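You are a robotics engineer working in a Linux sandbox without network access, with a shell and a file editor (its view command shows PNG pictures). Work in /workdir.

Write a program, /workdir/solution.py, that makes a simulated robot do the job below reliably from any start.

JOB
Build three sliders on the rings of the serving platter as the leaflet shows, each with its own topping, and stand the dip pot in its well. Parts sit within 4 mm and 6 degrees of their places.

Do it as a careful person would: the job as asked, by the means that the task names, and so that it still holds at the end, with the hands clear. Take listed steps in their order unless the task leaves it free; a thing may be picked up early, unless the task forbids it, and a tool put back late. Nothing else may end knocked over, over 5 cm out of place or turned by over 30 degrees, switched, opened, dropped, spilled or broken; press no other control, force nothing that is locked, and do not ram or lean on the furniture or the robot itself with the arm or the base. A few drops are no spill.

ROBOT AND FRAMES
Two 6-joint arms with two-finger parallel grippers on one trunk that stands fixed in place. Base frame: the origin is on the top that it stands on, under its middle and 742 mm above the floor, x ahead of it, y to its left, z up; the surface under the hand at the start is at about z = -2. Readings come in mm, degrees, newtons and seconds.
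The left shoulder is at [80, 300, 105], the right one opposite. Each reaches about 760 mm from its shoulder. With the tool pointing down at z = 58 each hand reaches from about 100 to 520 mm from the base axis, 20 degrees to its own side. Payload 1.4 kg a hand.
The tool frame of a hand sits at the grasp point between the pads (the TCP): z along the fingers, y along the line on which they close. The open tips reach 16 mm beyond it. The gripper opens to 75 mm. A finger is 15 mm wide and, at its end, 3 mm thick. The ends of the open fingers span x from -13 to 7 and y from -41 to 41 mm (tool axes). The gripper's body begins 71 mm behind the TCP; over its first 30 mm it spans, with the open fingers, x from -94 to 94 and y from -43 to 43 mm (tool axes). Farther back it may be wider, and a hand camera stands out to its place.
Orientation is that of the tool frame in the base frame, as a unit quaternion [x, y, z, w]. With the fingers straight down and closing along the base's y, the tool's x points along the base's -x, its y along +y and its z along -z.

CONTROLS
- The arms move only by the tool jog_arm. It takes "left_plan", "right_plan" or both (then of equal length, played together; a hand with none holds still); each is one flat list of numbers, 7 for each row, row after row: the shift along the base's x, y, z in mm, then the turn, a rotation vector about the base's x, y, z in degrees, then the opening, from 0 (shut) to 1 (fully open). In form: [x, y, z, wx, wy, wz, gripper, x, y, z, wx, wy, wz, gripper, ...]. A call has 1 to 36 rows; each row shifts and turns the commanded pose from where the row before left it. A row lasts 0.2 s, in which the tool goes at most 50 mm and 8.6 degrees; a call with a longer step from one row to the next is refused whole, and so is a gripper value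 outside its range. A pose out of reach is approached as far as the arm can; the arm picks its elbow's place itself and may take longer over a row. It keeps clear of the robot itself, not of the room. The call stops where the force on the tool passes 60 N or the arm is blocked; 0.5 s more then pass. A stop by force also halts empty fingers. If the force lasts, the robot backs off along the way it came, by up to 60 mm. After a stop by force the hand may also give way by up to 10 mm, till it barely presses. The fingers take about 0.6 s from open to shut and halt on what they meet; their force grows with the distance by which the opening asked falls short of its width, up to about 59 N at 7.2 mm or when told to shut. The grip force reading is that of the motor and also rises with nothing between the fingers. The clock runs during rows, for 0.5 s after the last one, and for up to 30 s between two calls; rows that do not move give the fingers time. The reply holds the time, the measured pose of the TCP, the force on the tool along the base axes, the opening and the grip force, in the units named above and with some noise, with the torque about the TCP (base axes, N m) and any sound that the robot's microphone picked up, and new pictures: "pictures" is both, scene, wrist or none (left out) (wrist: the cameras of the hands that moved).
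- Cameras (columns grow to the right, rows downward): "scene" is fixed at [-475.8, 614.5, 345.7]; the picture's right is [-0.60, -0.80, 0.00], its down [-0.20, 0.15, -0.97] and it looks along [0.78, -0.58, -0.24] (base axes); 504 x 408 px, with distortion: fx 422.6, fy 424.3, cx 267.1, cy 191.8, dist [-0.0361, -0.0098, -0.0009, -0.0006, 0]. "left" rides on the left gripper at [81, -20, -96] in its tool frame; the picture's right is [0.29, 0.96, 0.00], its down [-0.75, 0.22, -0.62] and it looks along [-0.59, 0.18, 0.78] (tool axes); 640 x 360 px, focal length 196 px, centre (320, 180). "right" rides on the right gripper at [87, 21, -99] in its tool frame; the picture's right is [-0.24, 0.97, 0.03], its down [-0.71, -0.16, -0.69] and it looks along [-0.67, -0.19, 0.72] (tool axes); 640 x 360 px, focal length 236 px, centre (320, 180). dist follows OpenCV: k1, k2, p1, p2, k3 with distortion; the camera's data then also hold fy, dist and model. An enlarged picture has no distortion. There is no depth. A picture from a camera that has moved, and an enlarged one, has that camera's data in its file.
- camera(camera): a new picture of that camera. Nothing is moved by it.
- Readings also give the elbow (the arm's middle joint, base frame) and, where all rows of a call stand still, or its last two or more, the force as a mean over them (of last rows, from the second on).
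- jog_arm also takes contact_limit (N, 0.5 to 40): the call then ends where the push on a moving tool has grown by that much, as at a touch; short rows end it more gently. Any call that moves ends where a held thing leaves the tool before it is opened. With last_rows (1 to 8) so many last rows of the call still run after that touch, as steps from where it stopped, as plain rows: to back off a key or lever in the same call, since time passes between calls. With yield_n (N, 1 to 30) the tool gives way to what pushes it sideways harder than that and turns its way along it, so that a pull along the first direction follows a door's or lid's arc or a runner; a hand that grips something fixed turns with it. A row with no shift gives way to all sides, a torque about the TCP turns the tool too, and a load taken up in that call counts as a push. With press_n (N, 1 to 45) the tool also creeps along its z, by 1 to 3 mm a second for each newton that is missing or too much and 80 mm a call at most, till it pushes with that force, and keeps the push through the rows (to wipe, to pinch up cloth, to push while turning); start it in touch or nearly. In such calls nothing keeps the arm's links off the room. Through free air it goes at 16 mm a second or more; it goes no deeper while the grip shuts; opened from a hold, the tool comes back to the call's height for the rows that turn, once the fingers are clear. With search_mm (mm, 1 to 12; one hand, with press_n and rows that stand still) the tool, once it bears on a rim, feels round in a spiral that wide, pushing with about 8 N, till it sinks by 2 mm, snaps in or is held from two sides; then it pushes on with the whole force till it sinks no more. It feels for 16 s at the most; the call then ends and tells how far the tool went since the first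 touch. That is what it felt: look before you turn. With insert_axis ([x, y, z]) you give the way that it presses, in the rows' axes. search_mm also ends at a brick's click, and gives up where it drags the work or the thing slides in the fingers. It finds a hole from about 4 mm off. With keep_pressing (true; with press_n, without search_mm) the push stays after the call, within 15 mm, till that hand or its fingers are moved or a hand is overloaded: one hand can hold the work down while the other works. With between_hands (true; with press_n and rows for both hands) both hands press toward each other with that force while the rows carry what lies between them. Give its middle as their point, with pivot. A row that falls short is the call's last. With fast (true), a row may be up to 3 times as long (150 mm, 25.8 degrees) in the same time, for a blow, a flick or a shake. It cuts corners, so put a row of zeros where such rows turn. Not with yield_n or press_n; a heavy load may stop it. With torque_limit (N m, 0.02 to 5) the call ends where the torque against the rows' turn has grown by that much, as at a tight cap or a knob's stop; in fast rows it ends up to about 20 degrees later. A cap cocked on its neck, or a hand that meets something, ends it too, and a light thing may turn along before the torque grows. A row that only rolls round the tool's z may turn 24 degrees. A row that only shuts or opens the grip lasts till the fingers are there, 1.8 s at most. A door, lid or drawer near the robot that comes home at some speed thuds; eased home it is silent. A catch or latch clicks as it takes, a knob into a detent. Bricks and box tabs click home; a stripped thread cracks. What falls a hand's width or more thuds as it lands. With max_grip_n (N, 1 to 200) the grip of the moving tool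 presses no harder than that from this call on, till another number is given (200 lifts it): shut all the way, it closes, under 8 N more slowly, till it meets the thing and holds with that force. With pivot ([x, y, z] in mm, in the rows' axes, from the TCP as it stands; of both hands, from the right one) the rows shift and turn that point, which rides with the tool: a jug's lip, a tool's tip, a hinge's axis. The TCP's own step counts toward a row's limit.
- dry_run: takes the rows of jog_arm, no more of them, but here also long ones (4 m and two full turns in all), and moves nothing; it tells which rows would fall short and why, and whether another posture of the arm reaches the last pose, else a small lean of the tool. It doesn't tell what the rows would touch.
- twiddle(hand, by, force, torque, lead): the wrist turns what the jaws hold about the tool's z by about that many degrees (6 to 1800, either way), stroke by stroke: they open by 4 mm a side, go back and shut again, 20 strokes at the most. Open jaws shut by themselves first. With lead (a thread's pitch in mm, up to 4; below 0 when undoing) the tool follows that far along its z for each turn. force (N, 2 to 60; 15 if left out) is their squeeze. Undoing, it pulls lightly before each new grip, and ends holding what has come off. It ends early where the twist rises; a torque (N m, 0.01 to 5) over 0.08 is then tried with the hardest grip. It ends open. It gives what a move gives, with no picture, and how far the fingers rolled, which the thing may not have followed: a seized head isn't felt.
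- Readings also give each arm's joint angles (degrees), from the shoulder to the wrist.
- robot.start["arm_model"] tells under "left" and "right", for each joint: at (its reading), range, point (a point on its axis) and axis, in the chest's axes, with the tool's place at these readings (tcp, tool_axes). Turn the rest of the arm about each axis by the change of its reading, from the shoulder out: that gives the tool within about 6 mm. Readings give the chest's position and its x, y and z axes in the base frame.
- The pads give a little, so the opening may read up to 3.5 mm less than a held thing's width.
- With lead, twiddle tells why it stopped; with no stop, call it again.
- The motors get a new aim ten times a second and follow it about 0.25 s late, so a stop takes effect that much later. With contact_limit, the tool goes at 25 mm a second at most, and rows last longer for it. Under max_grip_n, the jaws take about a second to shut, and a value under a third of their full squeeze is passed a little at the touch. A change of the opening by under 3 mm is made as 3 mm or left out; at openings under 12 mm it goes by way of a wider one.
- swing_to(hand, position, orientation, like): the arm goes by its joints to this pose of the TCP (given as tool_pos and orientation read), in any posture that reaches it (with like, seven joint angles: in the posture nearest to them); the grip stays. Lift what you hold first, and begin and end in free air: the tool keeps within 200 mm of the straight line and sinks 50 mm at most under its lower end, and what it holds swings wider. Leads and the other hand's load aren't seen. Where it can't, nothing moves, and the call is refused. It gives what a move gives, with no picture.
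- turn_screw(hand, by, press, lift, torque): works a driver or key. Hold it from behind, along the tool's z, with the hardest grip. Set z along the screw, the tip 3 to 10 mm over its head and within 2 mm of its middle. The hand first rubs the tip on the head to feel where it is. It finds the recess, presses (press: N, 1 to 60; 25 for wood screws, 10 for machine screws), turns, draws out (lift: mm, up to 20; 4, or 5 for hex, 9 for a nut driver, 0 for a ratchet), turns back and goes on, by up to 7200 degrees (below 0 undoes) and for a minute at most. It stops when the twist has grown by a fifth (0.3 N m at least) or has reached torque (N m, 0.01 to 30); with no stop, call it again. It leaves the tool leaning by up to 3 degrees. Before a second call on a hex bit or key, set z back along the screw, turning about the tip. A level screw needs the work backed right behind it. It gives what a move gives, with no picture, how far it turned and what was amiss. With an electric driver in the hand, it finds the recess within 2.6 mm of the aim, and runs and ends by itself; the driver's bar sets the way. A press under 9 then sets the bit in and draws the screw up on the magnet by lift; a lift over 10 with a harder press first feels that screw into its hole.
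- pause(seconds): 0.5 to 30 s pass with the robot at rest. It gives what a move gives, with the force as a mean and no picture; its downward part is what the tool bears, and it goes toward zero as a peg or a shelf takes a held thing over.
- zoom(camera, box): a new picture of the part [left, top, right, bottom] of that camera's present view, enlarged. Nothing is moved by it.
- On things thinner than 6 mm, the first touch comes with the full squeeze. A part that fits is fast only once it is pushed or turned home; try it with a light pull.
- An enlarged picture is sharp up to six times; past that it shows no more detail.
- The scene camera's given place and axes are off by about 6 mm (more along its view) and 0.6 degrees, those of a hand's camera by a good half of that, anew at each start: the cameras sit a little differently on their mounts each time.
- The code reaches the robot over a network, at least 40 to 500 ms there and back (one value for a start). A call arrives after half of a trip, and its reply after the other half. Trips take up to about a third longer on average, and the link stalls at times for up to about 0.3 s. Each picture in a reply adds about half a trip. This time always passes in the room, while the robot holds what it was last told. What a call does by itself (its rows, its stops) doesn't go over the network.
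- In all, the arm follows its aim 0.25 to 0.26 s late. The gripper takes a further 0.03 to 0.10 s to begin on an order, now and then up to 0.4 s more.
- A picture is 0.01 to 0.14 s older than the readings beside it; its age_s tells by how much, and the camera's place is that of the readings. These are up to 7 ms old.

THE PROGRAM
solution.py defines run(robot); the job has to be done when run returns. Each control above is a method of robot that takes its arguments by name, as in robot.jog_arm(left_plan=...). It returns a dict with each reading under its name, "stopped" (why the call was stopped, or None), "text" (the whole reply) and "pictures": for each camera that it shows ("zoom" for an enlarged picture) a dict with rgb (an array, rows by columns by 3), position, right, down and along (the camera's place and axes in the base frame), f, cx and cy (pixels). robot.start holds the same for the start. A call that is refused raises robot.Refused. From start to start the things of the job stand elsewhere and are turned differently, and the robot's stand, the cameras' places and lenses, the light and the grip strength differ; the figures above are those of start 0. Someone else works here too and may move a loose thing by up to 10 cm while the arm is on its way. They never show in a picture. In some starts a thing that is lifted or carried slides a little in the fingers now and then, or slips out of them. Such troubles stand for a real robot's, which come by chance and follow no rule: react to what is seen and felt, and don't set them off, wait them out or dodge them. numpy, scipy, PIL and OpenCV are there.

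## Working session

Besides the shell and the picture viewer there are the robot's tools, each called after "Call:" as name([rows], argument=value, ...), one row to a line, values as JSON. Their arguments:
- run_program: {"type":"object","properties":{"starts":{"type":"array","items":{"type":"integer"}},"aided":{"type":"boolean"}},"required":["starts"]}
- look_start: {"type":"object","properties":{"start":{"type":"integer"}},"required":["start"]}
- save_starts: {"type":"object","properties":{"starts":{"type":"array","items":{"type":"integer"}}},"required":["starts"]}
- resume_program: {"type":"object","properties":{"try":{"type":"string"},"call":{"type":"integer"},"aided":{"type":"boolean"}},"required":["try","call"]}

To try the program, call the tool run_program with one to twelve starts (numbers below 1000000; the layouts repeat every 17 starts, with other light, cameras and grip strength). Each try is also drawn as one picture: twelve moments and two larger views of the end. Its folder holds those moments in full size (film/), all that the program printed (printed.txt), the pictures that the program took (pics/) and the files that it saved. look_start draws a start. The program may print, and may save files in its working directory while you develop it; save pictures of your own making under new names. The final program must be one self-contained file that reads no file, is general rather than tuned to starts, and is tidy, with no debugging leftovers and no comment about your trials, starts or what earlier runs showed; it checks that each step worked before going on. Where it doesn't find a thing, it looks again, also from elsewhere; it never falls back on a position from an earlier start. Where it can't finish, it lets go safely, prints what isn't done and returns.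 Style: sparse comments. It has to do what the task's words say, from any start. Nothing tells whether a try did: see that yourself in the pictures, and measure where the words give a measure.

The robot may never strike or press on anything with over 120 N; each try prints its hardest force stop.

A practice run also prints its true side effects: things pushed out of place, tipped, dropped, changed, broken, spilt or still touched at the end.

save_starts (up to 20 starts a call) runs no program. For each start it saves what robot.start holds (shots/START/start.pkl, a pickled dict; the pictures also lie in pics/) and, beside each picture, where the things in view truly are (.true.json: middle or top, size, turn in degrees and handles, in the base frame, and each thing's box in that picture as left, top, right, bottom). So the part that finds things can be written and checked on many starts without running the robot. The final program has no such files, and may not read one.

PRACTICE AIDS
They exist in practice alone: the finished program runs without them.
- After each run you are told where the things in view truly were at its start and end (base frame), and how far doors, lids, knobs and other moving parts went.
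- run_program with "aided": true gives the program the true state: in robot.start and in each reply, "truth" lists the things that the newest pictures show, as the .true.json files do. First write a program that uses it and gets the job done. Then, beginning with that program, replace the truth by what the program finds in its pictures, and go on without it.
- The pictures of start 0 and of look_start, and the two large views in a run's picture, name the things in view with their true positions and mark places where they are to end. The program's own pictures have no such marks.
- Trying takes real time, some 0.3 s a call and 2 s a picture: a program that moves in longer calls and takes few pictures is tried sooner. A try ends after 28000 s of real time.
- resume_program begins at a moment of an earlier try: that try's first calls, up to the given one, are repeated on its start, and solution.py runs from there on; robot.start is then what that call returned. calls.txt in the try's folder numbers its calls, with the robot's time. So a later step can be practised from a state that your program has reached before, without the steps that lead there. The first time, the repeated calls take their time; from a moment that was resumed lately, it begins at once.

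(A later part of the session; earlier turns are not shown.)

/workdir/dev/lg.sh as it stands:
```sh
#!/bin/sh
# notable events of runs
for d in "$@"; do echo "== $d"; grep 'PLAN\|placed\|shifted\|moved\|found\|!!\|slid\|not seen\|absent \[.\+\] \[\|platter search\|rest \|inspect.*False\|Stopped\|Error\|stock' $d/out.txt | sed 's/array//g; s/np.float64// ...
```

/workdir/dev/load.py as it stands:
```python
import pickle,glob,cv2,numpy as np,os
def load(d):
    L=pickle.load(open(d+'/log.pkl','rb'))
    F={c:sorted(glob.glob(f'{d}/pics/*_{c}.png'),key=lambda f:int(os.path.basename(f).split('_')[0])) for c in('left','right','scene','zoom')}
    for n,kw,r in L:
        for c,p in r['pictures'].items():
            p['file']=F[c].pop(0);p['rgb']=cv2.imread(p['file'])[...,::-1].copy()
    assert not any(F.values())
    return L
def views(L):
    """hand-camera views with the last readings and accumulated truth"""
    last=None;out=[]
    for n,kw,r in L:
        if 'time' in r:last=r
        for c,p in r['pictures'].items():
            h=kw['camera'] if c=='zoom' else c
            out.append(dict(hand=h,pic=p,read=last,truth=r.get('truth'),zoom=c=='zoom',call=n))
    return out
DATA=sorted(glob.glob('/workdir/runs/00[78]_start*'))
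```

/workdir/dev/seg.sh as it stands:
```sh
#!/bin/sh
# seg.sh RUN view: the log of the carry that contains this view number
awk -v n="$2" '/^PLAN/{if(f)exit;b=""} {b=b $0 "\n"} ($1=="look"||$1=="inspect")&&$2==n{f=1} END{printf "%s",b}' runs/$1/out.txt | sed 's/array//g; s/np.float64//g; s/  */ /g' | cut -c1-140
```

View /workdir/runs/026_start3/film.png

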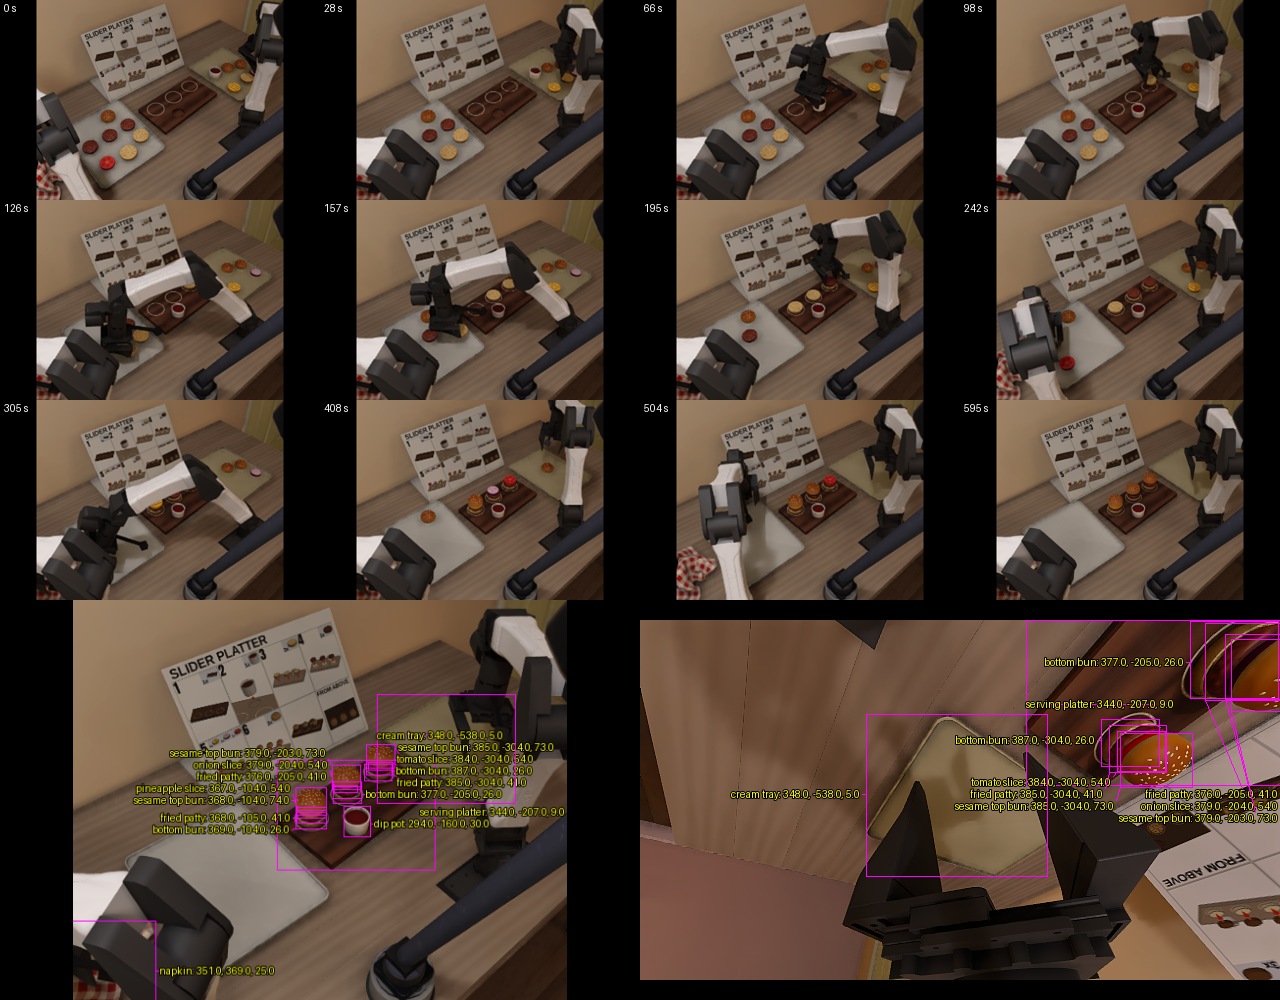

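Call:
run_program(starts=[204,205,206,208,209,210,211,212], aided=true)

```text
start 204: the program ran to its end; ended at 651 s after 413 calls; force stops 0; side effects: none; picture: runs/027_start204/film.png
truly, at the start (base frame, mm): serving platter middle [270.0, 80.0, 6.0], turned -17.0 degrees; bottom bun middle [213.0, 454.0, 9.0], turned -145.0 degrees; fried patty middle [320.0, 460.0, 8.0], turned -84.0 degrees; tomato slice middle [270.0, -280.0, 6.0], turned 22.0 degrees; sesame top bun middle [423.0, 320.0, 14.0], turned 149.0 degrees; bottom bun middle [204.0, 366.0, 9.0], turned 16.0 degrees; fried patty middle [328.0, 382.0, 8.0], turned -34.0 degrees; onion slice middle [308.0, -369.0, 6.0], turned -29.0 degrees; sesame top bun middle [375.0, -274.0, 14.0], turned -150.0 degrees; bottom bun middle [253.0, 291.0, 9.0], turned 72.0 degrees; fried patty middle [336.0, 304.0, 8.0], turned 16.0 degrees; pineapple slice middle [278.0, -215.0, 6.0], turned 21.0 degrees; sesame top bun middle [390.0, -349.0, 14.0], turned -59.0 degrees; dip pot middle [386.0, -179.0, 18.0], turned -52.0 degrees; cream tray middle [376.0, -276.0, 3.0], turned -79.0 degrees; white tray middle [314.0, 381.0, 3.0], turned -84.0 degrees
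truly, at the end (base frame, mm): serving platter middle [270.0, 80.0, 6.0], turned -17.0 degrees; bottom bun middle [350.0, 25.0, 22.0], turned 106.0 degrees; fried patty middle [260.0, 53.0, 36.0], turned 157.0 degrees; tomato slice middle [174.0, 77.0, 47.0], turned 50.0 degrees; sesame top bun middle [175.0, 76.0, 64.0], turned 83.0 degrees; bottom bun middle [261.0, 52.0, 22.0], turned -97.0 degrees; fried patty middle [350.0, 25.0, 36.0], turned -95.0 degrees; onion slice middle [260.0, 53.0, 47.0], turned 57.0 degrees; sesame top bun middle [260.0, 52.0, 64.0], turned -94.0 degrees; bottom bun middle [175.0, 76.0, 22.0], turned 51.0 degrees; fried patty middle [174.0, 76.0, 36.0], turned -59.0 degrees; pineapple slice middle [349.0, 26.0, 47.0], turned 18.0 degrees; sesame top bun middle [348.0, 26.0, 65.0], turned -12.0 degrees; dip pot middle [326.0, 110.0, 28.0], turned -20.0 degrees; white tray middle [314.0, 381.0, 3.0], turned -84.0 degrees; cream tray middle [376.0, -276.0, 3.0], turned -79.0 degrees
The platter is complete.

start 205: the program ran to its end; ended at 573 s after 430 calls; force stops 0; side effects: none; picture: runs/027_start205/film.png
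truly, at the start (base frame, mm): serving platter middle [251.0, 17.0, 2.0], turned -44.0 degrees; bottom bun middle [255.0, 424.0, 5.0], turned 77.0 degrees; fried patty middle [345.0, 416.0, 4.0], turned -91.0 degrees; tomato slice middle [233.0, 242.0, 2.0], turned -155.0 degrees; sesame top bun middle [419.0, 279.0, 11.0], turned 18.0 degrees; bottom bun middle [253.0, 317.0, 5.0], turned 155.0 degrees; fried patty middle [344.0, 337.0, 4.0], turned -41.0 degrees; onion slice middle [254.0, -417.0, 2.0], turned -42.0 degrees; sesame top bun middle [337.0, -340.0, 11.0], turned 169.0 degrees; bottom bun middle [237.0, -343.0, 5.0], turned -175.0 degrees; fried patty middle [342.0, 259.0, 4.0], turned 9.0 degrees; pineapple slice middle [260.0, -259.0, 2.0], turned 8.0 degrees; sesame top bun middle [338.0, -428.0, 11.0], turned -91.0 degrees; dip pot middle [372.0, -265.0, 15.0], turned 100.0 degrees; cream tray middle [341.0, -341.0, -2.0], turned -92.0 degrees; white tray middle [330.0, 338.0, -2.0], turned -91.0 degrees
truly, at the end (base frame, mm): serving platter middle [251.0, 17.0, 2.0], turned -44.0 degrees; fried patty middle [227.0, -8.0, 34.0], turned 165.0 degrees; sesame top bun middle [227.0, -7.0, 66.0], turned -40.0 degrees; bottom bun middle [229.0, -8.0, 19.0], turned 95.0 degrees; fried patty middle [301.0, -76.0, 34.0], turned -107.0 degrees; onion slice middle [228.0, -5.0, 47.0], turned 61.0 degrees; sesame top bun middle [156.0, 63.0, 66.0], turned -106.0 degrees; bottom bun middle [300.0, -77.0, 19.0], turned -97.0 degrees; pineapple slice middle [301.0, -74.0, 47.0], turned 0.0 degrees; sesame top bun middle [299.0, -75.0, 67.0], turned 28.0 degrees; dip pot middle [319.0, 16.0, 23.0], turned 144.0 degrees; white tray middle [330.0,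 337.0, -2.0], turned -91.0 degrees; cream tray middle [341.0, -341.0, -2.0], turned -92.0 degrees; napkin middle [328.0, 598.0, 18.0], its own corners [[366.0, 643.0, -7.0], [204.0, 618.0, 1.0], [357.0, 528.0, 29.0], [448.0, 551.0, -5.0]], 21% lying open
The platter is complete.

start 206: the program ran to its end; ended at 470 s after 433 calls; force stops 0; side effects: none; picture: runs/027_start206/film.png
truly, at the start (base frame, mm): serving platter middle [297.0, -193.0, 3.0], turned -155.0 degrees; bottom bun middle [278.0, 200.0, 6.0], turned 159.0 degrees; fried patty middle [358.0, 218.0, 5.0], turned -88.0 degrees; tomato slice middle [272.0, 129.0, 3.0], turned 36.0 degrees; sesame top bun middle [357.0, -422.0, 11.0], turned 26.0 degrees; bottom bun middle [249.0, -494.0, 6.0], turned 180.0 degrees; fried patty middle [361.0, 134.0, 5.0], turned -38.0 degrees; onion slice middle [278.0, -582.0, 3.0], turned -38.0 degrees; sesame top bun middle [372.0, -520.0, 11.0], turned 52.0 degrees; bottom bun middle [245.0, 46.0, 6.0], turned -113.0 degrees; fried patty middle [363.0, 51.0, 5.0], turned 12.0 degrees; pineapple slice middle [273.0, -415.0, 3.0], turned 12.0 degrees; sesame top bun middle [450.0, 56.0, 11.0], turned 112.0 degrees; dip pot middle [357.0, -586.0, 15.0], turned 94.0 degrees; napkin middle [335.0, 400.0, 19.0], its own corners [[370.0, 447.0, -6.0], [211.0, 411.0, 2.0], [369.0, 332.0, 30.0], [459.0, 361.0, -4.0]], 21% lying open; cream tray middle [365.0, -496.0, 0.0], turned -88.0 degrees
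truly, at the end (base frame, mm): serving platter middle [297.0, -193.0, 3.0], turned -155.0 degrees; bottom bun middle [283.0, -165.0, 19.0], turned 130.0 degrees; fried patty middle [368.0, -124.0, 33.0], turned -117.0 degrees; tomato slice middle [367.0, -125.0, 45.0], turned 3.0 degrees; sesame top bun middle [197.0, -205.0, 65.0], turned 52.0 degrees; bottom bun middle [371.0, -124.0, 19.0], turned -126.0 degrees; fried patty middle [282.0, -165.0, 34.0], turned -73.0 degrees; onion slice middle [283.0, -164.0, 45.0], turned 44.0 degrees; sesame top bun middle [285.0, -163.0, 64.0], turned 128.0 degrees; bottom bun middle [198.0, -205.0, 19.0], turned -161.0 degrees; fried patty middle [196.0, -205.0, 34.0], turned -34.0 degrees; pineapple slice middle [197.0, -205.0, 46.0], turned 53.0 degrees; sesame top bun middle [369.0, -124.0, 63.0], turned 90.0 degrees; dip pot middle [273.0, -252.0, 23.0], turned 168.0 degrees; napkin middle [335.0, 400.0, 19.0], its own corners [[370.0, 447.0, -6.0], [211.0, 411.0, 2.0], [369.0, 332.0, 30.0], [459.0, 361.0, -4.0]], 21% lying open; cream tray middle [365.0, -496.0, 0.0], turned -88.0 degrees
The platter is complete.

start 208: the program ran to its end; ended at 497 s after 430 calls; force stops 0; side effects: none; picture: runs/027_start208/film.png
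truly, at the start (base frame, mm): serving platter middle [303.0, 52.0, 8.0], turned 85.0 degrees; bottom bun middle [316.0, 468.0, 11.0], turned -94.0 degrees; fried patty middle [398.0, 478.0, 10.0], turned -90.0 degrees; tomato slice middle [283.0, 313.0, 8.0], turned -115.0 degrees; sesame top bun middle [386.0, -179.0, 17.0], turned -92.0 degrees; bottom bun middle [295.0, 385.0, 11.0], turned -111.0 degrees; fried patty middle [398.0, 398.0, 10.0], turned -40.0 degrees; onion slice middle [290.0, -327.0, 8.0], turned -42.0 degrees; sesame top bun middle [377.0, -252.0, 17.0], turned -86.0 degrees; bottom bun middle [285.0, -253.0, 11.0], turned 175.0 degrees; fried patty middle [398.0, 318.0, 10.0], turned 10.0 degrees; sesame top bun middle [364.0, -332.0, 17.0], turned 117.0 degrees; dip pot middle [480.0, 321.0, 21.0], turned 145.0 degrees; cream tray middle [378.0, -250.0, 5.0], turned -92.0 degrees; white tray middle [383.0, 398.0, 5.0], turned -90.0 degrees; slider platter leaflet middle [643.0, 83.0, 132.0], turned -90.0 degrees
truly, at the end (base frame, mm): serving platter middle [303.0, 52.0, 8.0], turned 85.0 degrees; bottom bun middle [334.0, 48.0, 25.0], turned -168.0 degrees; fried patty middle [340.0, 145.0, 40.0], turned 164.0 degrees; tomato slice middle [324.0, -48.0, 51.0], turned 159.0 degrees; sesame top bun middle [333.0, 52.0, 70.0], turned -40.0 degrees; bottom bun middle [342.0, 144.0, 25.0], turned -158.0 degrees; fried patty middle [325.0, -47.0, 39.0], turned -101.0 degrees; onion slice middle [333.0, 49.0, 51.0], turned 16.0 degrees; sesame top bun middle [343.0, 147.0, 71.0], turned -68.0 degrees; bottom bun middle [326.0, -46.0, 25.0], turned -108.0 degrees; fried patty middle [334.0, 48.0, 40.0], turned -35.0 degrees; pineapple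 slice middle [342.0, 143.0, 52.0], turned 42.0 degrees; sesame top bun middle [326.0, -46.0, 70.0], turned -152.0 degrees; dip pot middle [262.0, 103.0, 29.0], turned 100.0 degrees; white tray middle [383.0, 398.0, 5.0], turned -90.0 degrees; cream tray middle [378.0, -250.0, 5.0], turned -92.0 degrees
The platter is complete.

start 209: the program ran to its end; ended at 454 s after 399 calls; force stops 0; side effects: none; picture: runs/027_start209/film.png
truly, at the start (base frame, mm): serving platter middle [248.0, 113.0, 8.0], turned -25.0 degrees; bottom bun middle [187.0, 523.0, 11.0], turned -151.0 degrees; fried patty middle [280.0, 526.0, 10.0], turned -83.0 degrees; tomato slice middle [246.0, -246.0, 8.0], turned -152.0 degrees; sesame top bun middle [409.0, 385.0, 17.0], turned -170.0 degrees; bottom bun middle [173.0, 448.0, 11.0], turned 99.0 degrees; fried patty middle [290.0, 442.0, 10.0], turned -33.0 degrees; onion slice middle [271.0, -330.0, 8.0], turned -34.0 degrees; sesame top bun middle [356.0, -166.0, 17.0], turned -49.0 degrees; bottom bun middle [190.0, 341.0, 11.0], turned -130.0 degrees; fried patty middle [300.0, 359.0, 10.0], turned 17.0 degrees; sesame top bun middle [396.0, -298.0, 17.0], turned -108.0 degrees; dip pot middle [384.0, -224.0, 20.0], turned -136.0 degrees; cream tray middle [352.0, -237.0, 5.0], turned -84.0 degrees; slider platter leaflet middle [572.0, 159.0, 132.0], turned -83.0 degrees; white tray middle [275.0, 441.0, 5.0], turned -83.0 degrees
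truly, at the end (base frame, mm): serving platter middle [248.0, 113.0, 8.0], turned -25.0 degrees; bottom bun middle [321.0, 45.0, 24.0], turned 90.0 degrees; fried patty middle [150.0, 124.0, 38.0], turned 173.0 degrees; tomato slice middle [149.0, 125.0, 50.0], turned -70.0 degrees; sesame top bun middle [150.0, 124.0, 68.0], turned 139.0 degrees; bottom bun middle [236.0, 84.0, 24.0], turned -20.0 degrees; fried patty middle [236.0, 84.0, 38.0], turned -120.0 degrees; onion slice middle [235.0, 86.0, 50.0], turned 41.0 degrees; sesame top bun middle [320.0, 48.0, 69.0], turned -21.0 degrees; bottom bun middle [150.0, 123.0, 24.0], turned 123.0 degrees; fried patty middle [320.0, 45.0, 38.0], turned -44.0 degrees; pineapple slice middle [320.0, 47.0, 50.0], turned 33.0 degrees; sesame top bun middle [235.0, 86.0, 68.0], turned -42.0 degrees; dip pot middle [308.0, 132.0, 28.0], turned -59.0 degrees; white tray middle [275.0, 441.0, 5.0], turned -83.0 degrees; cream tray middle [352.0, -237.0, 5.0], turned -84.0 degrees
The platter is complete.

start 210: the program ran to its end; ended at 581 s after 431 calls; force stops 0; side effects: none; picture: runs/027_start210/film.png
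truly, at the start (base frame, mm): serving platter middle [242.0, 42.0, 5.0], turned -8.0 degrees; bottom bun middle [249.0, 431.0, 8.0], turned 130.0 degrees; fried patty middle [361.0, 443.0, 7.0], turned -88.0 degrees; tomato slice middle [284.0, 350.0, 5.0], turned -59.0 degrees; sesame top bun middle [448.0, 296.0, 14.0], turned 179.0 degrees; bottom bun middle [307.0, -324.0, 8.0], turned 99.0 degrees; fried patty middle [365.0, 361.0, 7.0], turned -38.0 degrees; onion slice middle [307.0, -398.0, 5.0], turned -47.0 degrees; sesame top bun middle [410.0, -330.0, 14.0], turned -55.0 degrees; bottom bun middle [255.0, 278.0, 8.0], turned -147.0 degrees; fried patty middle [368.0, 278.0, 7.0], turned 12.0 degrees; pineapple slice middle [328.0, -235.0, 6.0], turned 3.0 degrees; sesame top bun middle [402.0, -419.0, 14.0], turned 159.0 degrees; dip pot middle [422.0, -256.0, 18.0], turned 32.0 degrees; cream tray middle [405.0, -328.0, 2.0], turned -97.0 degrees; white tray middle [350.0, 360.0, 2.0], turned -88.0 degrees
truly, at the end (base frame, mm): serving platter middle [242.0, 42.0, 5.0], turned -8.0 degrees; bottom bun middle [333.0, -5.0, 22.0], turned 52.0 degrees; fried patty middle [237.0, 10.0, 37.0], turned 155.0 degrees; sesame top bun middle [236.0, 10.0, 68.0], turned 120.0 degrees; bottom bun middle [140.0, 24.0, 22.0], turned 170.0 degrees; fried patty middle [141.0, 24.0, 37.0], turned -91.0 degrees; sesame top bun middle [141.0, 25.0, 68.0], turned 5.0 degrees; bottom bun middle [237.0, 11.0, 22.0], turned 163.0 degrees; fried patty middle [332.0, -6.0, 37.0], turned -31.0 degrees; pineapple slice middle [333.0, -4.0, 49.0], turned 57.0 degrees; sesame top bun middle [334.0, -4.0, 69.0], turned -85.0 degrees; dip pot middle [296.0, 80.0, 26.0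], turned 73.0 degrees; white tray middle [350.0, 360.0, 2.0], turned -88.0 degrees; cream tray middle [405.0, -328.0, 2.0], turned -97.0 degrees; napkin middle [341.0, 618.0, 22.0], its own corners [[377.0, 665.0, -3.0], [217.0, 632.0, 5.0], [374.0, 550.0, 32.0], [464.0, 577.0, -1.0]], 21% lying open
The platter is complete.

start 211: the program ran to its end; ended at 469 s after 388 calls; force stops 0; side effects: none; picture: runs/027_start211/film.png
truly, at the start (base frame, mm): serving platter middle [236.0, 23.0, 5.0], turned -22.0 degrees; bottom bun middle [262.0, -320.0, 8.0], turned 168.0 degrees; fried patty middle [395.0, 375.0, 7.0], turned -94.0 degrees; tomato slice middle [273.0, 376.0, 5.0], turned 6.0 degrees; sesame top bun middle [331.0, -253.0, 14.0], turned -84.0 degrees; bottom bun middle [263.0, 294.0, 8.0], turned 102.0 degrees; fried patty middle [389.0, 292.0, 7.0], turned -44.0 degrees; onion slice middle [238.0, -413.0, 5.0], turned -44.0 degrees; sesame top bun middle [473.0, 220.0, 14.0], turned -120.0 degrees; bottom bun middle [291.0, 223.0, 8.0], turned 5.0 degrees; fried patty middle [384.0, 209.0, 7.0], turned 6.0 degrees; pineapple slice middle [249.0, -247.0, 6.0], turned 6.0 degrees; sesame top bun middle [337.0, -325.0, 14.0], turned -87.0 degrees; dip pot middle [351.0, -419.0, 18.0], turned -143.0 degrees; white tray middle [375.0, 293.0, 2.0], turned -94.0 degrees; cream tray middle [332.0, -336.0, 2.0], turned -94.0 degrees
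truly, at the end (base frame, mm): serving platter middle [236.0, 23.0, 5.0], turned -22.0 degrees; bottom bun middle [137.0, 31.0, 21.0], turned -110.0 degrees; fried patty middle [224.0, -7.0, 36.0], turned -158.0 degrees; tomato slice middle [137.0, 28.0, 47.0], turned -58.0 degrees; sesame top bun middle [314.0, -40.0, 67.0], turned -79.0 degrees; bottom bun middle [225.0, -6.0, 22.0], turned 41.0 degrees; fried patty middle [137.0, 29.0, 36.0], turned -117.0 degrees; sesame top bun middle [223.0, -6.0, 66.0], turned 179.0 degrees; bottom bun middle [311.0, -43.0, 22.0], turned -32.0 degrees; fried patty middle [312.0, -44.0, 36.0], turned -32.0 degrees; pineapple slice middle [312.0, -42.0, 48.0], turned 56.0 degrees; sesame top bun middle [137.0, 30.0, 66.0], turned 15.0 degrees; dip pot middle [296.0, 44.0, 25.0], turned -66.0 degrees; cream tray middle [332.0, -336.0, 2.0], turned -94.0 degrees; white tray middle [375.0, 293.0, 2.0], turned -94.0 degrees; napkin middle [381.0, 548.0, 22.0], its own corners [[420.0, 592.0, -3.0], [258.0, 571.0, 5.0], [409.0, 477.0, 32.0], [500.0, 497.0, -1.0]], 21% lying open
The platter is complete.

start 212: the program ran to its end; ended at 562 s after 474 calls; force stops 0; side effects: none; picture: runs/027_start212/film.png
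truly, at the start (base frame, mm): serving platter middle [332.0, 128.0, 7.0], turned 16.0 degrees; bottom bun middle [326.0, 503.0, 9.0], turned 175.0 degrees; fried patty middle [419.0, 497.0, 8.0], turned -95.0 degrees; tomato slice middle [288.0, 345.0, 6.0], turned -7.0 degrees; sesame top bun middle [362.0, -221.0, 15.0], turned 97.0 degrees; bottom bun middle [324.0, 415.0, 9.0], turned 157.0 degrees; fried patty middle [411.0, 413.0, 8.0], turned -45.0 degrees; onion slice middle [238.0, -287.0, 6.0], turned -45.0 degrees; sesame top bun middle [494.0, 366.0, 15.0], turned 114.0 degrees; bottom bun middle [256.0, -209.0, 9.0], turned 59.0 degrees; fried patty middle [403.0, 330.0, 8.0], turned 5.0 degrees; sesame top bun middle [352.0, -307.0, 15.0], turned 75.0 degrees; dip pot middle [359.0, -150.0, 20.0], turned -59.0 degrees; white tray middle [396.0, 415.0, 3.0], turned -96.0 degrees; cream tray middle [335.0, -212.0, 3.0], turned -95.0 degrees; slider platter leaflet middle [625.0, 76.0, 130.0], turned -96.0 degrees
truly, at the end (base frame, mm): serving platter middle [332.0, 128.0, 7.0], turned 16.0 degrees; fried patty middle [437.0, 124.0, 39.0], turned 168.0 degrees; sesame top bun middle [245.0, 72.0, 70.0], turned 147.0 degrees; bottom bun middle [436.0, 124.0, 24.0], turned 116.0 degrees; sesame top bun middle [342.0, 97.0, 70.0], turned 77.0 degrees; pineapple slice middle [437.0, 124.0, 52.0], turned 46.0 degrees; sesame top bun middle [436.0, 122.0, 71.0], turned 35.0 degrees; dip pot middle [368.0, 185.0, 28.0], turned -23.0 degrees; white tray middle [396.0, 415.0, 3.0], turned -96.0 degrees; cream tray middle [335.0, -212.0, 3.0], turned -95.0 degrees; napkin middle [413.0, 675.0, 23.0], its own corners [[455.0, 717.0, -2.0], [292.0, 704.0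, 6.0], [438.0, 603.0, 33.0], [530.0, 619.0, 0.0]], 21% lying open
The platter is complete.
```

```bash
cd /workdir; export OMP_NUM_THREADS=1 OPENBLAS_NUM_THREADS=1; python3 dev/ev.py runs/027*; dev/lg.sh runs/027* | grep -v '^stock \[\]'; python3 dev/pl2.py runs/02[67]*;  python3 dev/pl3.py runs/02[67]* | grep -v 'centre z'
```

```text
027_start204 | The platter is complete. | plans 14 stock 1 moved 0 found 0 shift 0 !! 0 notseen 0 t 651.1
      bot 2.3 fri 2.2 tom 1.2 ses 2.3 | bot 0.5 fri 2.0 oni 2.0 ses 1.4 | bot 1.5 fri 1.5 pin 1.2 ses 1.2 | dip 3.3/9°
027_start205 | The platter is complete. | plans 15 stock 1 moved 1 found 0 shift 0 !! 0 notseen 0 t 572.5
      bot 0.3 fri 0.8 tom 0.8 ses 0.8 | bot 1.7 fri 2.1 oni 1.5 ses 1.5 | bot 1.4 fri 1.0 pin 1.9 ses 1.2 | dip 0.8
027_start206 | The platter is complete. | plans 15 stock 1 moved 0 found 0 shift 0 !! 0 notseen 0 t 469.7
      bot 1.2 fri 2.2 tom 3.1 ses 1.2 | bot 0.9 fri 1.9 oni 1.2 ses 2.2 | bot 0.3 fri 1.7 pin 0.7 ses 0.7 | dip 0.9
027_start208 | The platter is complete. | plans 16 stock 1 moved 0 found 1 shift 0 !! 0 notseen 0 t 496.9
      bot 0.7 fri 1.0 tom 2.3 ses 0.7 | bot 1.3 fri 1.3 oni 1.4 ses 3.1 | bot 1.5 fri 2.8 pin 2.4 ses 1.8 | dip 1.4
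027_start209 | The platter is complete. | plans 13 stock 1 moved 0 found 0 shift 0 !! 0 notseen 0 t 454.2
      bot 1.9 fri 0.9 tom 1.4 ses 0.9 | bot 1.6 fri 1.6 oni 0.7 ses 0.7 | bot 1.5 fri 0.9 pin 1.2 ses 2.1 | dip 0.5
027_start210 | The platter is complete. | plans 15 stock 1 moved 0 found 0 shift 0 !! 0 notseen 0 t 581.1
      bot 1.2 fri 0.2 tom 1.2 ses 0.9 | bot 0.7 fri 0.8 oni 2.2 ses 1.7 | bot 2.2 fri 3.6 pin 1.4 ses 1.0 | dip 0.7
027_start211 | The platter is complete. | plans 14 stock 1 moved 0 found 0 shift 0 !! 0 notseen 0 t 468.8
      bot 1.3 fri 0.8 tom 1.8 ses 0.4 | bot 0.7 fri 1.6 oni 0.7 ses 1.6 | bot 2.4 fri 3.3 pin 1.3 ses 2.4 | dip 1.4
027_start212 | The platter is complete. | plans 16 stock 1 moved 0 found 0 shift 0 !! 0 notseen 0 t 561.9
      bot 2.5 fri 2.5 tom 2.2 ses 2.5 | bot 1.1 fri 2.3 oni 1.1 ses 1.1 | bot 0.2 fri 1.0 pin 1.0 ses 2.2 | dip 1.0
== runs/027_start204
PLAN bottom bun [ 0. -32. 0.] left [203.5 365.8 2.8] tilt 0 turn 30 cost 0.7 None
 slid
 placed bottom bun (([-1. , 0.7, 0.1]), ([-0., -0.]))
PLAN patty [ -0.6 -31.6 16. ] left [321.2 460. 3. ] tilt 0 turn 30 cost 0.4 None
 slid
 placed patty (([-1.8, 0.7, 0.1]), ([0., 0.]))
 placed top bun (([-2.9, -0.2, 0.2]), ([-0., 0.]))
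PLAN top bun [-98.2 -32.5 40. ] left [171.6 76.4 54.2] tilt 0 turn 0 cost 0.0 None
 placed top bun (([ 0.8, -1.7, 0.1]), ([-0. , 0.1]))
== runs/027_start205
PLAN bottom bun [ 0. -32. 0.] left [251.3 316.8 -1.3] tilt 0 turn 0 cost 0.0 None
 look 35 ['pat', 'top', 'bot', 'tom'] absent ['bottom bun'] [-0.1 0.3 0.2] 1.0215
 moved bottom bun [251.6 317. -2.2] [280.2 345.5 -3.6]
 placed bottom bun (([1.1, 0.1, 0. ]), ([0.1, 0.1]))
PLAN bottom bun [ 0. -32. 0.] left [280.2 345.5 -3.6] tilt 0 turn -10 cost 0.1 None
 rest [1. 1. 0.] ((1.0), ([-0.4, 0.7, -1.2])) ((1.0), ([-0.6, 0.6, -1. ]), ([0.5, 0.3]))
 placed bottom bun (([ 1.5, -0.6, 0.1]), ([ 0. , -0.1]))
 placed patty (([-2.3, 0.6, 0.1]), ([ 0., -0.]))
PLAN patty [ 98.5 -31.9 16. ] right [296.3 -77. 29.9] tilt 0 turn 0 cost 0.0 None
 placed patty (([0.7, 1. , 0.1]), ([0., 0.]))
PLAN top bun [ 97.7 -31.5 41. ] right [ 333.8 -430.3 -0.7] tilt 0 turn -50 cost 1.2 None
 slid
 placed top bun (([-1.4, 0.1, 0.1]), ([-0. , -0.1]))
== runs/027_start206
 placed patty (([ 0.5, -1. , -0.1]), ([0.1, 0.2]))
PLAN patty [-98.9 -31.9 16. ] right [ 373.8 -123.5 26.9] tilt 0 turn 0 cost 0.0 None
 placed patty (([ 0.3, -0.9, -0.1]), ([ 0.1, -0. ]))
PLAN tomato [-97.8 -32.5 30. ] right [276.9 131.1 -2.2] tilt 20 turn 0 cost 2.0 None
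 slid
 placed tomato (([ 2.4, -0.1, -0.1]), ([0.1, 0. ]))
 placed top bun (([ 2.2, -2.8, -0.1]), ([ 0. , -0.1]))
PLAN top bun [-96.8 -32. 40. ] right [ 371.3 -122.2 51. ] tilt 0 turn 0 cost 0.0 None
 placed top bun (([ 1. , -0.5, -0.1]), ([-0.1, -0.1]))
== runs/027_start208
PLAN bottom bun [-98. -32. 0.] right [ 293.5 -251.5 3.5] tilt 0 turn 0 cost 0.0 None
 look 23 ['top', 'top', 'pin', 'oni', 'pla'] absent ['bottom bun'] [-0. -0.5 0.1] 0.9822
 inspect 24 bottom bun False [-0. -0. -0.] [-0. -0.5 0.1]
 found bottom bun [ 310.2 -228.5 6.2] [-0. 0. 1.]
 placed dip pot (([-0.9, -0.2, -0. ]), ([ 0.7, -0.1]))
PLAN bottom bun [-98. -32. 0.] right [ 310.2 -228.5 6.2] tilt 0 turn -50 cost 1.2 None
 rest [1. 1. 0.] ((0.96), ([-0.5, 2. , -0.2])) ((0.95), ([-0.6, 1.9, -0.1]), ([0.9, 1.1]))
 placed bottom bun (([ 0.6, -0.2, -0. ]), ([0.1, 0.1]))
 placed tomato (([-0.1, 2.8, -0. ]), ([-0.1, 0.3]))
PLAN tomato [-97.9 -31.6 30. ] right [331. -45.4 48.6] tilt 0 turn 0 cost 0.0 None
 placed tomato (([-0.8, 2.2, -0. ]), ([-0.1, 0. ]))
 placed top bun (([-0.2, 3.1, -0.1]), ([-0.1, -0. ]))
PLAN top bun [-98.4 -30.9 40. ] right [331.1 -45.4 58.3] tilt 0 turn 0 cost 0.0 None
 placed top bun (([ 0.6, 1.2, -0. ]), ([-0.1, -0. ]))
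== runs/027_start209
PLAN bottom bun [ 98. -32. 0.] left [172.1 527. 5.1] tilt 0 turn 10 cost 0.0 None
 slid
 placed bottom bun (([ 1., -0., 0.]), ([-0.1, 0. ]))
== runs/027_start210
 placed top bun (([-0.7, -2. , 0. ]), ([ 0.1, -0. ]))
PLAN top bun [ -0.7 -31.7 40. ] left [244.1 8.9 56.4] tilt 0 turn 0 cost 0.0 None
 placed top bun (([-1.4, -1.4, 0. ]), ([0. , 0.1]))
 placed top bun (([-2.4, -1.1, 0.1]), ([-0.1, -0.1]))
PLAN top bun [ 97.3 -32.3 41. ] left [338.9 -3.7 57.5] tilt 10 turn 0 cost 0.5 None
 placed top bun (([-0.7, 0.3, 0.1]), ([-0., 0.]))
== runs/027_start211
 placed top bun (([-2.4, -1.1, 0.1]), ([-0.1, 0.1]))
PLAN top bun [ -0.6 -32.3 40. ] left [221.6 -4.6 53.9] tilt 0 turn 0 cost 0.0 None
 placed top bun (([-1.5, -1.6, 0.1]), ([0. , 0.1]))
== runs/027_start212
 placed onion (([-0.1, 2.1, 0. ]), ([0.2, 0. ]))
PLAN onion [ 0.8 -32.2 30. ] left [328.2 102.7 49.2] tilt 0 turn 0 cost 0.0 None
 placed onion (([ 0.4, -0.5, 0. ]), ([-0.2, 0. ]))
PLAN top bun [ 98.1 -32.6 41. ] right [ 344. -303.7 4.5] tilt 20 turn 50 cost 12.5 [-65. 45. 0.]
 placed top bun (([-165.3, 78.2, -41.4]), ([-0., -0.]))
 placed top bun (([-165.3, 78.2, -41.4]), ([-0., -0.]))
PLAN top bun [ 98.1 -32.6 41. ] left [242.9 156.8 19.1] tilt 0 turn 80 cost 3.2 None
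 placed top bun (([2.1, 1.4, 0.1]), ([-0.1, 0. ]))
 placed top bun (([2.1, 1.4, 0.1]), ([-0.1, 0. ]))
PLAN top bun [ 98.1 -32.6 41. ] left [426.1 130.9 60.5] tilt 0 turn 10 cost 0.1 None
 placed top bun (([0.4, 1.3, 0.1]), ([-0.1, 0. ]))
dip pot     9 true/meas/diff mean [-0.5  0.2 -0.4  0.4  0.1  0.2] sd [1.  0.8 0.7 0.6 1.2 0.4] max 3.3
bottom bun 27 true/meas/diff mean [-0.7 -0.1 -0.7 -0.1 -0.1 -0. ] sd [0.8 0.9 0.8 0.8 0.7 0.5] max 2.5
patty      28 true/meas/diff mean [-0.1 -0.5 -0.  -0.6  0.1 -0.1] sd [1.3 1.1 0.9 0.7 0.9 0.7] max 3.3
pineapple   9 true/meas/diff mean [-0.3  0.1  0.2  0.3  0.5  0.3] sd [1.4 1.  0.9 1.  0.8 0.7] max 2.4
tomato      9 true/meas/diff mean [ 0.8 -0.4  1.2 -0.3  0.4  0.1] sd [1.  1.2 0.9 1.2 0.6 0.5] max 3.1
onion      10 true/meas/diff mean [-0.7  1.  -0.3  1.1  0.4  0.1] sd [1.  0.7 0.9 0.6 0.6 0.4] max 3.1
top bun    33 true/meas/diff mean [-0.4  0.2 -2.   1.1 -1.6  0.9] sd [ 1.2  1.3 14.2  4.  13.9  3.7] max 3.1
026_start3 size 0.997 [-0.3   0.33  0.24  0.24] mean [0.04 0.1 ] sd [0.72 0.36] max [1.54 0.91]
027_start204 size 1.004 [-0.39 -0.33 -0.5  -0.42] mean [0.31 0.08] sd [0.58 0.36] max [2.18 0.7 ]
027_start205 size 1.002 [-0.17  0.32  0.28 -0.1 ] mean [0.38 0.1 ] sd [0.72 0.48] max [1.38 1.48]
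027_start206 size 1.003 [ 0.34  0.01 -0.16 -0.15] mean [0.07 0.1 ] sd [0.61 0.38] max [1.19 0.89]
027_start208 size 1.001 [ 0.29 -0.03 -0.42 -0.5 ] mean [0.02 0.18] sd [0.76 0.41] max [1.33 0.73]
027_start209 size 1.004 [-0.5  -0.18 -0.5   0.44] mean [ 0.37 -0.05] sd [0.66 0.36] max [1.39 0.72]
027_start210 size 0.999 [-0.04  0.01  0.09  0.02] mean [0.1  0.06] sd [0.69 0.32] max [1.43 0.7 ]
027_start211 size 1.004 [-0.5   0.31  0.09 -0.06] mean [ 0.42 -0.02] sd [0.63 0.33] max [1.42 0.79]
027_start212 size 1.005 [-0.45 -0.25  0.34  0.09] mean [ 0.1  -0.02] sd [0.72 1.37] max [1.68 4.22]
dip pot    diff/true mean [-0.09 -0.02 -0.35  0.37] sd [0.89 0.32 0.93 0.65] mad sd [0.28 0.36 0.99 0.63]
bottom bun diff/true mean [-0.18  0.04 -0.54 -0.15] sd [0.42 0.38 0.7  0.84] mad sd [0.41 0.43 0.53 0.68]
patty      diff/true mean [-0.03  0.01  0.   -0.63] sd [0.66 0.55 1.04 0.9 ] mad sd [0.52 0.39 1.25 0.83]
pineapple  diff/true mean [ 0.33 -0.02 -0.16  0.34] sd [0.57 0.68 1.3  1.07] mad sd [0.81 0.33 1.52 0.59]
tomato     diff/true mean [ 0.54  0.2   0.65 -0.49] sd [0.45 0.47 0.87 1.45] mad sd [0.32 0.63 0.38 1.79]
onion      diff/true mean [ 0.35 -0.09 -0.63  1.15] sd [0.59 0.21 0.96 0.69] mad sd [0.65 0.17 0.5  0.86]
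top bun    diff/true mean [ 0.62  0.17 -0.16  0.29] sd [0.68 0.82 1.15 1.27] mad sd [0.64 0.44 0.98 1.  ]
```

```bash
cd /workdir; export OMP_NUM_THREADS=1 OPENBLAS_NUM_THREADS=1; dev/seg.sh 027_start204 16; python3 dev/pl.py runs/027_start204 | head -3; cat dev/ov.py; cat dev/t31.py
```

```text
PLAN top bun [ 97.7 -31.8 41. ] right [ 390.1 -352.4 4.3] tilt 10 turn 10 cost 0.6 None
 travel [ 386.4 -352.4 110.1] [-1. -1.8 -0.9] 66.3
 travel [ 386.4 -352.4 63. ] [-1.2 -0.1 1.8] 66.3
 look 167 ['top'] absent [] [0.1 0.1 0. ] 0.9334
 inspect 168 top bun True [ 0.1 -0.1 0. ] [-0.2 0.2 0.1]
 inspect 169 top bun True [ 0.1 -0.1 -0. ] [-0.2 0.1 -0. ]
 settle [0.3 0.6 4.4]
 inspect 170 top bun True [-0.1 -0. 0. ] [ 0.3 0.1 -0. ]
 settle [1.3 0.3 6.4]
 settle [ 0.3 -0.2 2.6]
 settle [ 0.5 -0.4 2.1]
 width top bun -4.6
 held [ 0.1 -0. 18.5] raw [-0.5 0.6 -0.4] along -1.0 [-0. -0. 0.] 0.89 49.5
 held [-0.7 -0. 18.7] raw [-0.2 -0.1 -0.1] along -0.3 [ 0. -0. -0.] 0.98 49.5
 travel [ 388. -353.4 99.4] [ 0.2 0.1 -0.2] 49.5
 travel [347. 20.8 102.4] [-1.3 0.8 2.3] 49.5
 look 173 ['pla'] absent [] [-0. -0.3 -0.1] 0.9335
 held [-0.7 -0. 18.7] raw [ 0.8 -0.2 -1. ] along -0.2 [ 0. -0. -0.] 0.92 49.5
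 look 175 ['pla'] absent [] [-0.7 0.2 -0.1] 0.9335
 held [-0.7 -0. 18.7] raw [ 1.4 -0.3 -1.7] along -0.0 [-0. 0. 0.] 0.98 49.5
 settle [-2.5 -1.4 7.3]
 settle [-0.6 -0.7 6.5]
 settle [0.6 0.9 2.2]
 settle [-0.1 0.6 2. ]
 look 177 ['pla'] absent [] [-1. 0.3 0.1] 0.9335
 inspect 178 top bun True [-0.8 -0.9 0.2] [-1. 0.3 0.1]
 placed top bun (([-0.9, -0.8, 0. ]), ([-0.1, -0. ]))
The platter is complete.
 travel [ 207.5 -403.1 145. ] [ 1.8 -0.4 0.2] 66.7
runs/027_start204 size ratio 1.004
   20 right dip pot    tilt 19   3.5   2.3 t2 |  -2.9   1.7 t9 |  -2.9   1.7 t9 |  -2.9   1.7 t9
   32 left  bottom bun tilt  1  -1.0   1.1 t0 |  -1.0   1.1 t0 |  -1.0   1.1 t0 |  -1.0   1.1 t0
from env import *
ims=[]
for a in sys.argv[2:]:
    if '_' in a:SN=snaps('runs/'+a)
    else:ims.append(overlay(SN[int(a)]))
cv2.imwrite('dev/m1.png',mont(ims,int(sys.argv[1]),1 if int(sys.argv[1])<3 else .8))
from env import *
from pl import plat,NM
import collections
from scipy.optimize import lsq_linear
D=collections.defaultdict(list);ALL=[]
for d in sys.argv[1:]:
    SN=list(snaps(d).values());T0=pickle.load(open(d+'/log.pkl','rb'))[0][2]['truth'];G,s=plat(T0);P=[t for t in T0 if t['name'].startswith('serv')][0];rows=[]
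    for sn,w,a in zip(SN,SN[1:],SN[2:]):
        if sn['held'] and not w['held'] and a['zoom']:
            kind=sn['held'][0];k=np.argmin(norm(G-sn['hand_p'][:2],axis=1));g=G[k];y=sn['hand_R'][:2,1];y=y/norm(y);A=np.array([[-y[1],y[0]],y])
            t=min([t for t in a['truth'] if t['name']==NM[kind]],key=lambda t:norm(t['centre'][:2]-g),default=None)
            if not t or norm(t['centre'][:2]-g)>25 or a['parts'][-1][0]!=kind:continue
            S,v=restore(w);S2,z=restore(a);size=S.size/1.0103;part=S2.parts[-1]
            if part.rest is None:continue
            z.R=v.hand_R@z.hand_R.T@z.R;z.p=v.p
            f=fit(v,'platter',S.platter.p,S.platter.R,size,8.,1.5,0)
            q=fit(z,kind,part.p,part.R,size,8.,8 if kind=='dip pot' else .3,z.rank[part],kind!='dip pot')
            W=Scene.sighting(z,q).weight;W=(twice(z.R)@W@twice(z.R.T));tl=skew(f.R[:,2])@q.R[:,2]
            spot=f.p+size*f.R@(np.vstack([RINGS,WELL])[k]+UP*(-6 if k==3 else part.rest[2]-18));B=np.vstack([f.R[:,:2],np.zeros((3,2))])
            m=(f.R[:,:2]@solve(B.T@W@B,B.T@W@np.r_[q.p-spot,tl]))[:2];e=t['centre'][:2]-g;r=g-P['centre'][:2]
            if norm(m)>25:continue
            rows.append((kind,A,e,m,np.array([[1,0,-r[1]*np.pi/180,r[0]/300],[0,1,r[0]*np.pi/180,r[1]/300]]),a['n'],q.match,(q.p-spot)[2],A@f.R[:2,2]/DEG))
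    J=np.vstack([r[4] for r in rows]);b=np.concatenate([r[3]-r[2] for r in rows])
    x=lsq_linear(np.vstack([J/.6,np.eye(4)/.5]),np.r_[b/.6,0,0,0,0],(-.5,.5)).x
    R=np.array([r[1]@(r[3]-r[2]-r[4]@x) for r in rows])
    print(d[5:],x,'mean',R.mean(0),'sd',R.std(0),['%d %s %s m%.2f dz%.1f'%(r[5],r[0][:3],v.round(1),r[6],r[7]) for r,v in zip(rows,R) if norm(v)>1.8])
    ALL+=[(d,r[5],r[0],r[1]@(r[2]+r[4]@x),r[1]) for r in rows]
    for r,v in zip(rows,R):D[r[0]].append(np.r_[v,r[1]@(r[2]+r[4]@x),r[7],r[8]])
for k,v in D.items():print('%-10s diff/true/dz/tilt mean'%k,np.mean(v,0),'sd',np.std(v,0))
pickle.dump(ALL,open('/tmp/placed.pkl','wb'))
```

```bash
cd /workdir; export OMP_NUM_THREADS=1 OPENBLAS_NUM_THREADS=1; dev/seg.sh 027_start204 22; python3 dev/ov.py 2 027_start204 19 20 21 22; cat dev/env.py
```

```text
PLAN dip pot [49. 45. -6.] right [ 386.3 -181.9 2.9] tilt 20 turn 0 cost 2.0 None
 travel [ 381.3 -183.7 72.4] [-3.8 0.7 -1.1] 60.1
 look 11 ['top', 'top', 'dip', 'pla'] absent [] [ 0.2 -0.7 0.1] 0.9322
 inspect 12 dip pot True [0. 0.1 0. ] [ 0.2 -0.7 0.1]
 inspect 13 dip pot True [-0.1 0.1 0.2] [ 0.2 -0.1 0. ]
 settle [ 1.2 -0.1 6.1]
 inspect 14 dip pot True [-0.1 0. 0.2] [0.2 0. 0. ]
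 settle [1.4 0. 6.9]
 settle [-0.4 0.9 2.9]
 settle [-0.4 0. 1.8]
 width dip pot -1.3
 held [ 7.6 -0. 33.5] raw [-0.6 0.1 0.1] along -0.8 [-0. 0.2 0. ] 0.89 47.2
 held [ 7. -0. 33.7] raw [-0.5 0.6 -0.4] along -0.7 [-0.1 -0.2 0. ] 0.95 46.9
 travel [ 384.1 -182.1 80.9] [ 0.9 0.4 -0. ] 46.9
 travel [324.6 100.6 83.9] [-0.2 -0.1 3.2] 46.9
 look 17 ['pat', 'top', 'bot', 'bot', 'pla'] absent [] [ 0. -0.2 -0.1] 0.9334
 held [ 7. -0. 33.7] raw [-0.3 0.6 -0.9] along -1.0 [-0.1 -0.3 0. ] 0.92 46.9
 look 19 ['pat', 'top', 'bot', 'bot', 'pla'] absent [] [-0. -0.1 0. ] 0.9331
 held [ 7. -0. 33.7] raw [-0.6 0.7 -0.5] along -0.9 [-0.1 -0.2 0. ] 0.97 46.9
 settle [-3.6 -4.2 7.5]
 settle [-0.4 0.7 3.7]
 settle [-0. 0.4 3.3]
 settle [1.1 0.6 3.2]
 settle [-0.4 -0.2 1.2]
 settle [-0.4 -0.2 6.8]
 settle [1.6 1.1 4.4]
 settle [-0.1 0.6 2.8]
 look 21 ['pat', 'top', 'bot', 'bot', 'pla'] absent [] [-0.4 0. 0.3] 0.9327
 inspect 22 dip pot True [-1.4 0.5 0.1] [-0.3 0.1 0.2]
 placed dip pot (([-1.4, 0.2, 0.1]), ([-0. , -1.2]))
import sys,glob,time;sys.path.insert(0,'/workdir/dev')
from load import *; from mont import mont
for f in sorted(glob.glob('/workdir/dev/src/*.py')):exec(compile(open(f).read(),f,'exec'))
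np.set_printoptions(precision=2,suppress=True,linewidth=200)
def dots(im,U,col,k=1,r=12):
    for u in U: cv2.circle(im,tuple(map(int,np.clip(((u+.5)*k-.5)*16,-1e6,1e6))),r,col,-1,cv2.LINE_AA,4)
def show(v,k=1,g=.7): return cv2.resize(np.uint8(255*(v.image[...,::-1]/255)**g),None,fx=k,fy=k,interpolation=cv2.INTER_CUBIC)
def drawfit(im,f,k=1):dots(im,f.points[f.on_edge],(0,255,0),k);dots(im,f.points[~f.on_edge],(0,0,255),k)
def label(im,u,t):cv2.putText(im,t,(int(u[0])-20,int(u[1])),0,.4,(255,255,0),1,cv2.LINE_AA)
def snaps(d,f=None):
    L=pickle.load(open(d+'/log.pkl','rb'));SN=pickle.load(open(f or d+'/snap.pkl','rb'))
    F={c:sorted(glob.glob(f'{d}/pics/*_{c}.png'),key=lambda f:int(os.path.basename(f).split('_')[0])) for c in('left','right','scene','zoom')}
    for n,kw,r in L:
        for c,p in r['pictures'].items():p['file']=F[c].pop(0) if F[c] else None
    for sn in SN:
        (c,p),=L[sn['call']][2]['pictures'].items();sn['pic']=p;sn['zoom']=c=='zoom';sn['file']=p['file'];sn['truth']=L[sn['call']][2].get('truth')
    return {sn['n']:sn for sn in SN}
def restore(sn):
    v=View({**sn['pic'],'rgb':cv2.imread(sn['file'])[...,::-1]});S=Scene([]);S.common=sn['common']
    for k in('p','R','hand_p','hand_R','width'):setattr(v,k,sn[k])
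    h=sn['held'];v.arm=SimpleNamespace(held=h and SimpleNamespace(part=Thing(h[0],None,None,None),p=h[1],R=h[2],size=h[3]))
    S.parts=[Thing(*t[:4]) for t in sn['parts']];S.platter=Thing('platter',*sn['platter'],on_platter());S.mask(v);return S,v
def overlay(sn,k=1):
    S,v=restore(sn);im=show(v,k);h=v.arm.held
    for kind,p,R,s,rank in [(t.kind,t.p,t.R,S.size,v.rank.get(t,0)) for t in S.parts+[S.platter] if t is S.platter or not S.covered(t)]+([(h.part.kind,v.hand_p+v.hand_R@h.p,v.hand_R@h.R,h.size,200)] if h else []):
        f=fit(v,kind,p,R,s,8.,1.5,rank)
        if f and norm(p-v.p)<400:
            drawfit(im,f,k);label(im,f.points.mean(0)*k,f'{kind[:3]} m{f.match:.2f} s{f.shown:.2f} L{likeness(v,f,rank):.2f}')
    label(im,(25,12),str(sn['n']));return im
def light(d):
    L=pickle.load(open(d+'/log.pkl','rb'))
    for p in L[0][2]['pictures'].values():p['rgb']=np.zeros((2,2,3))
    return L
```

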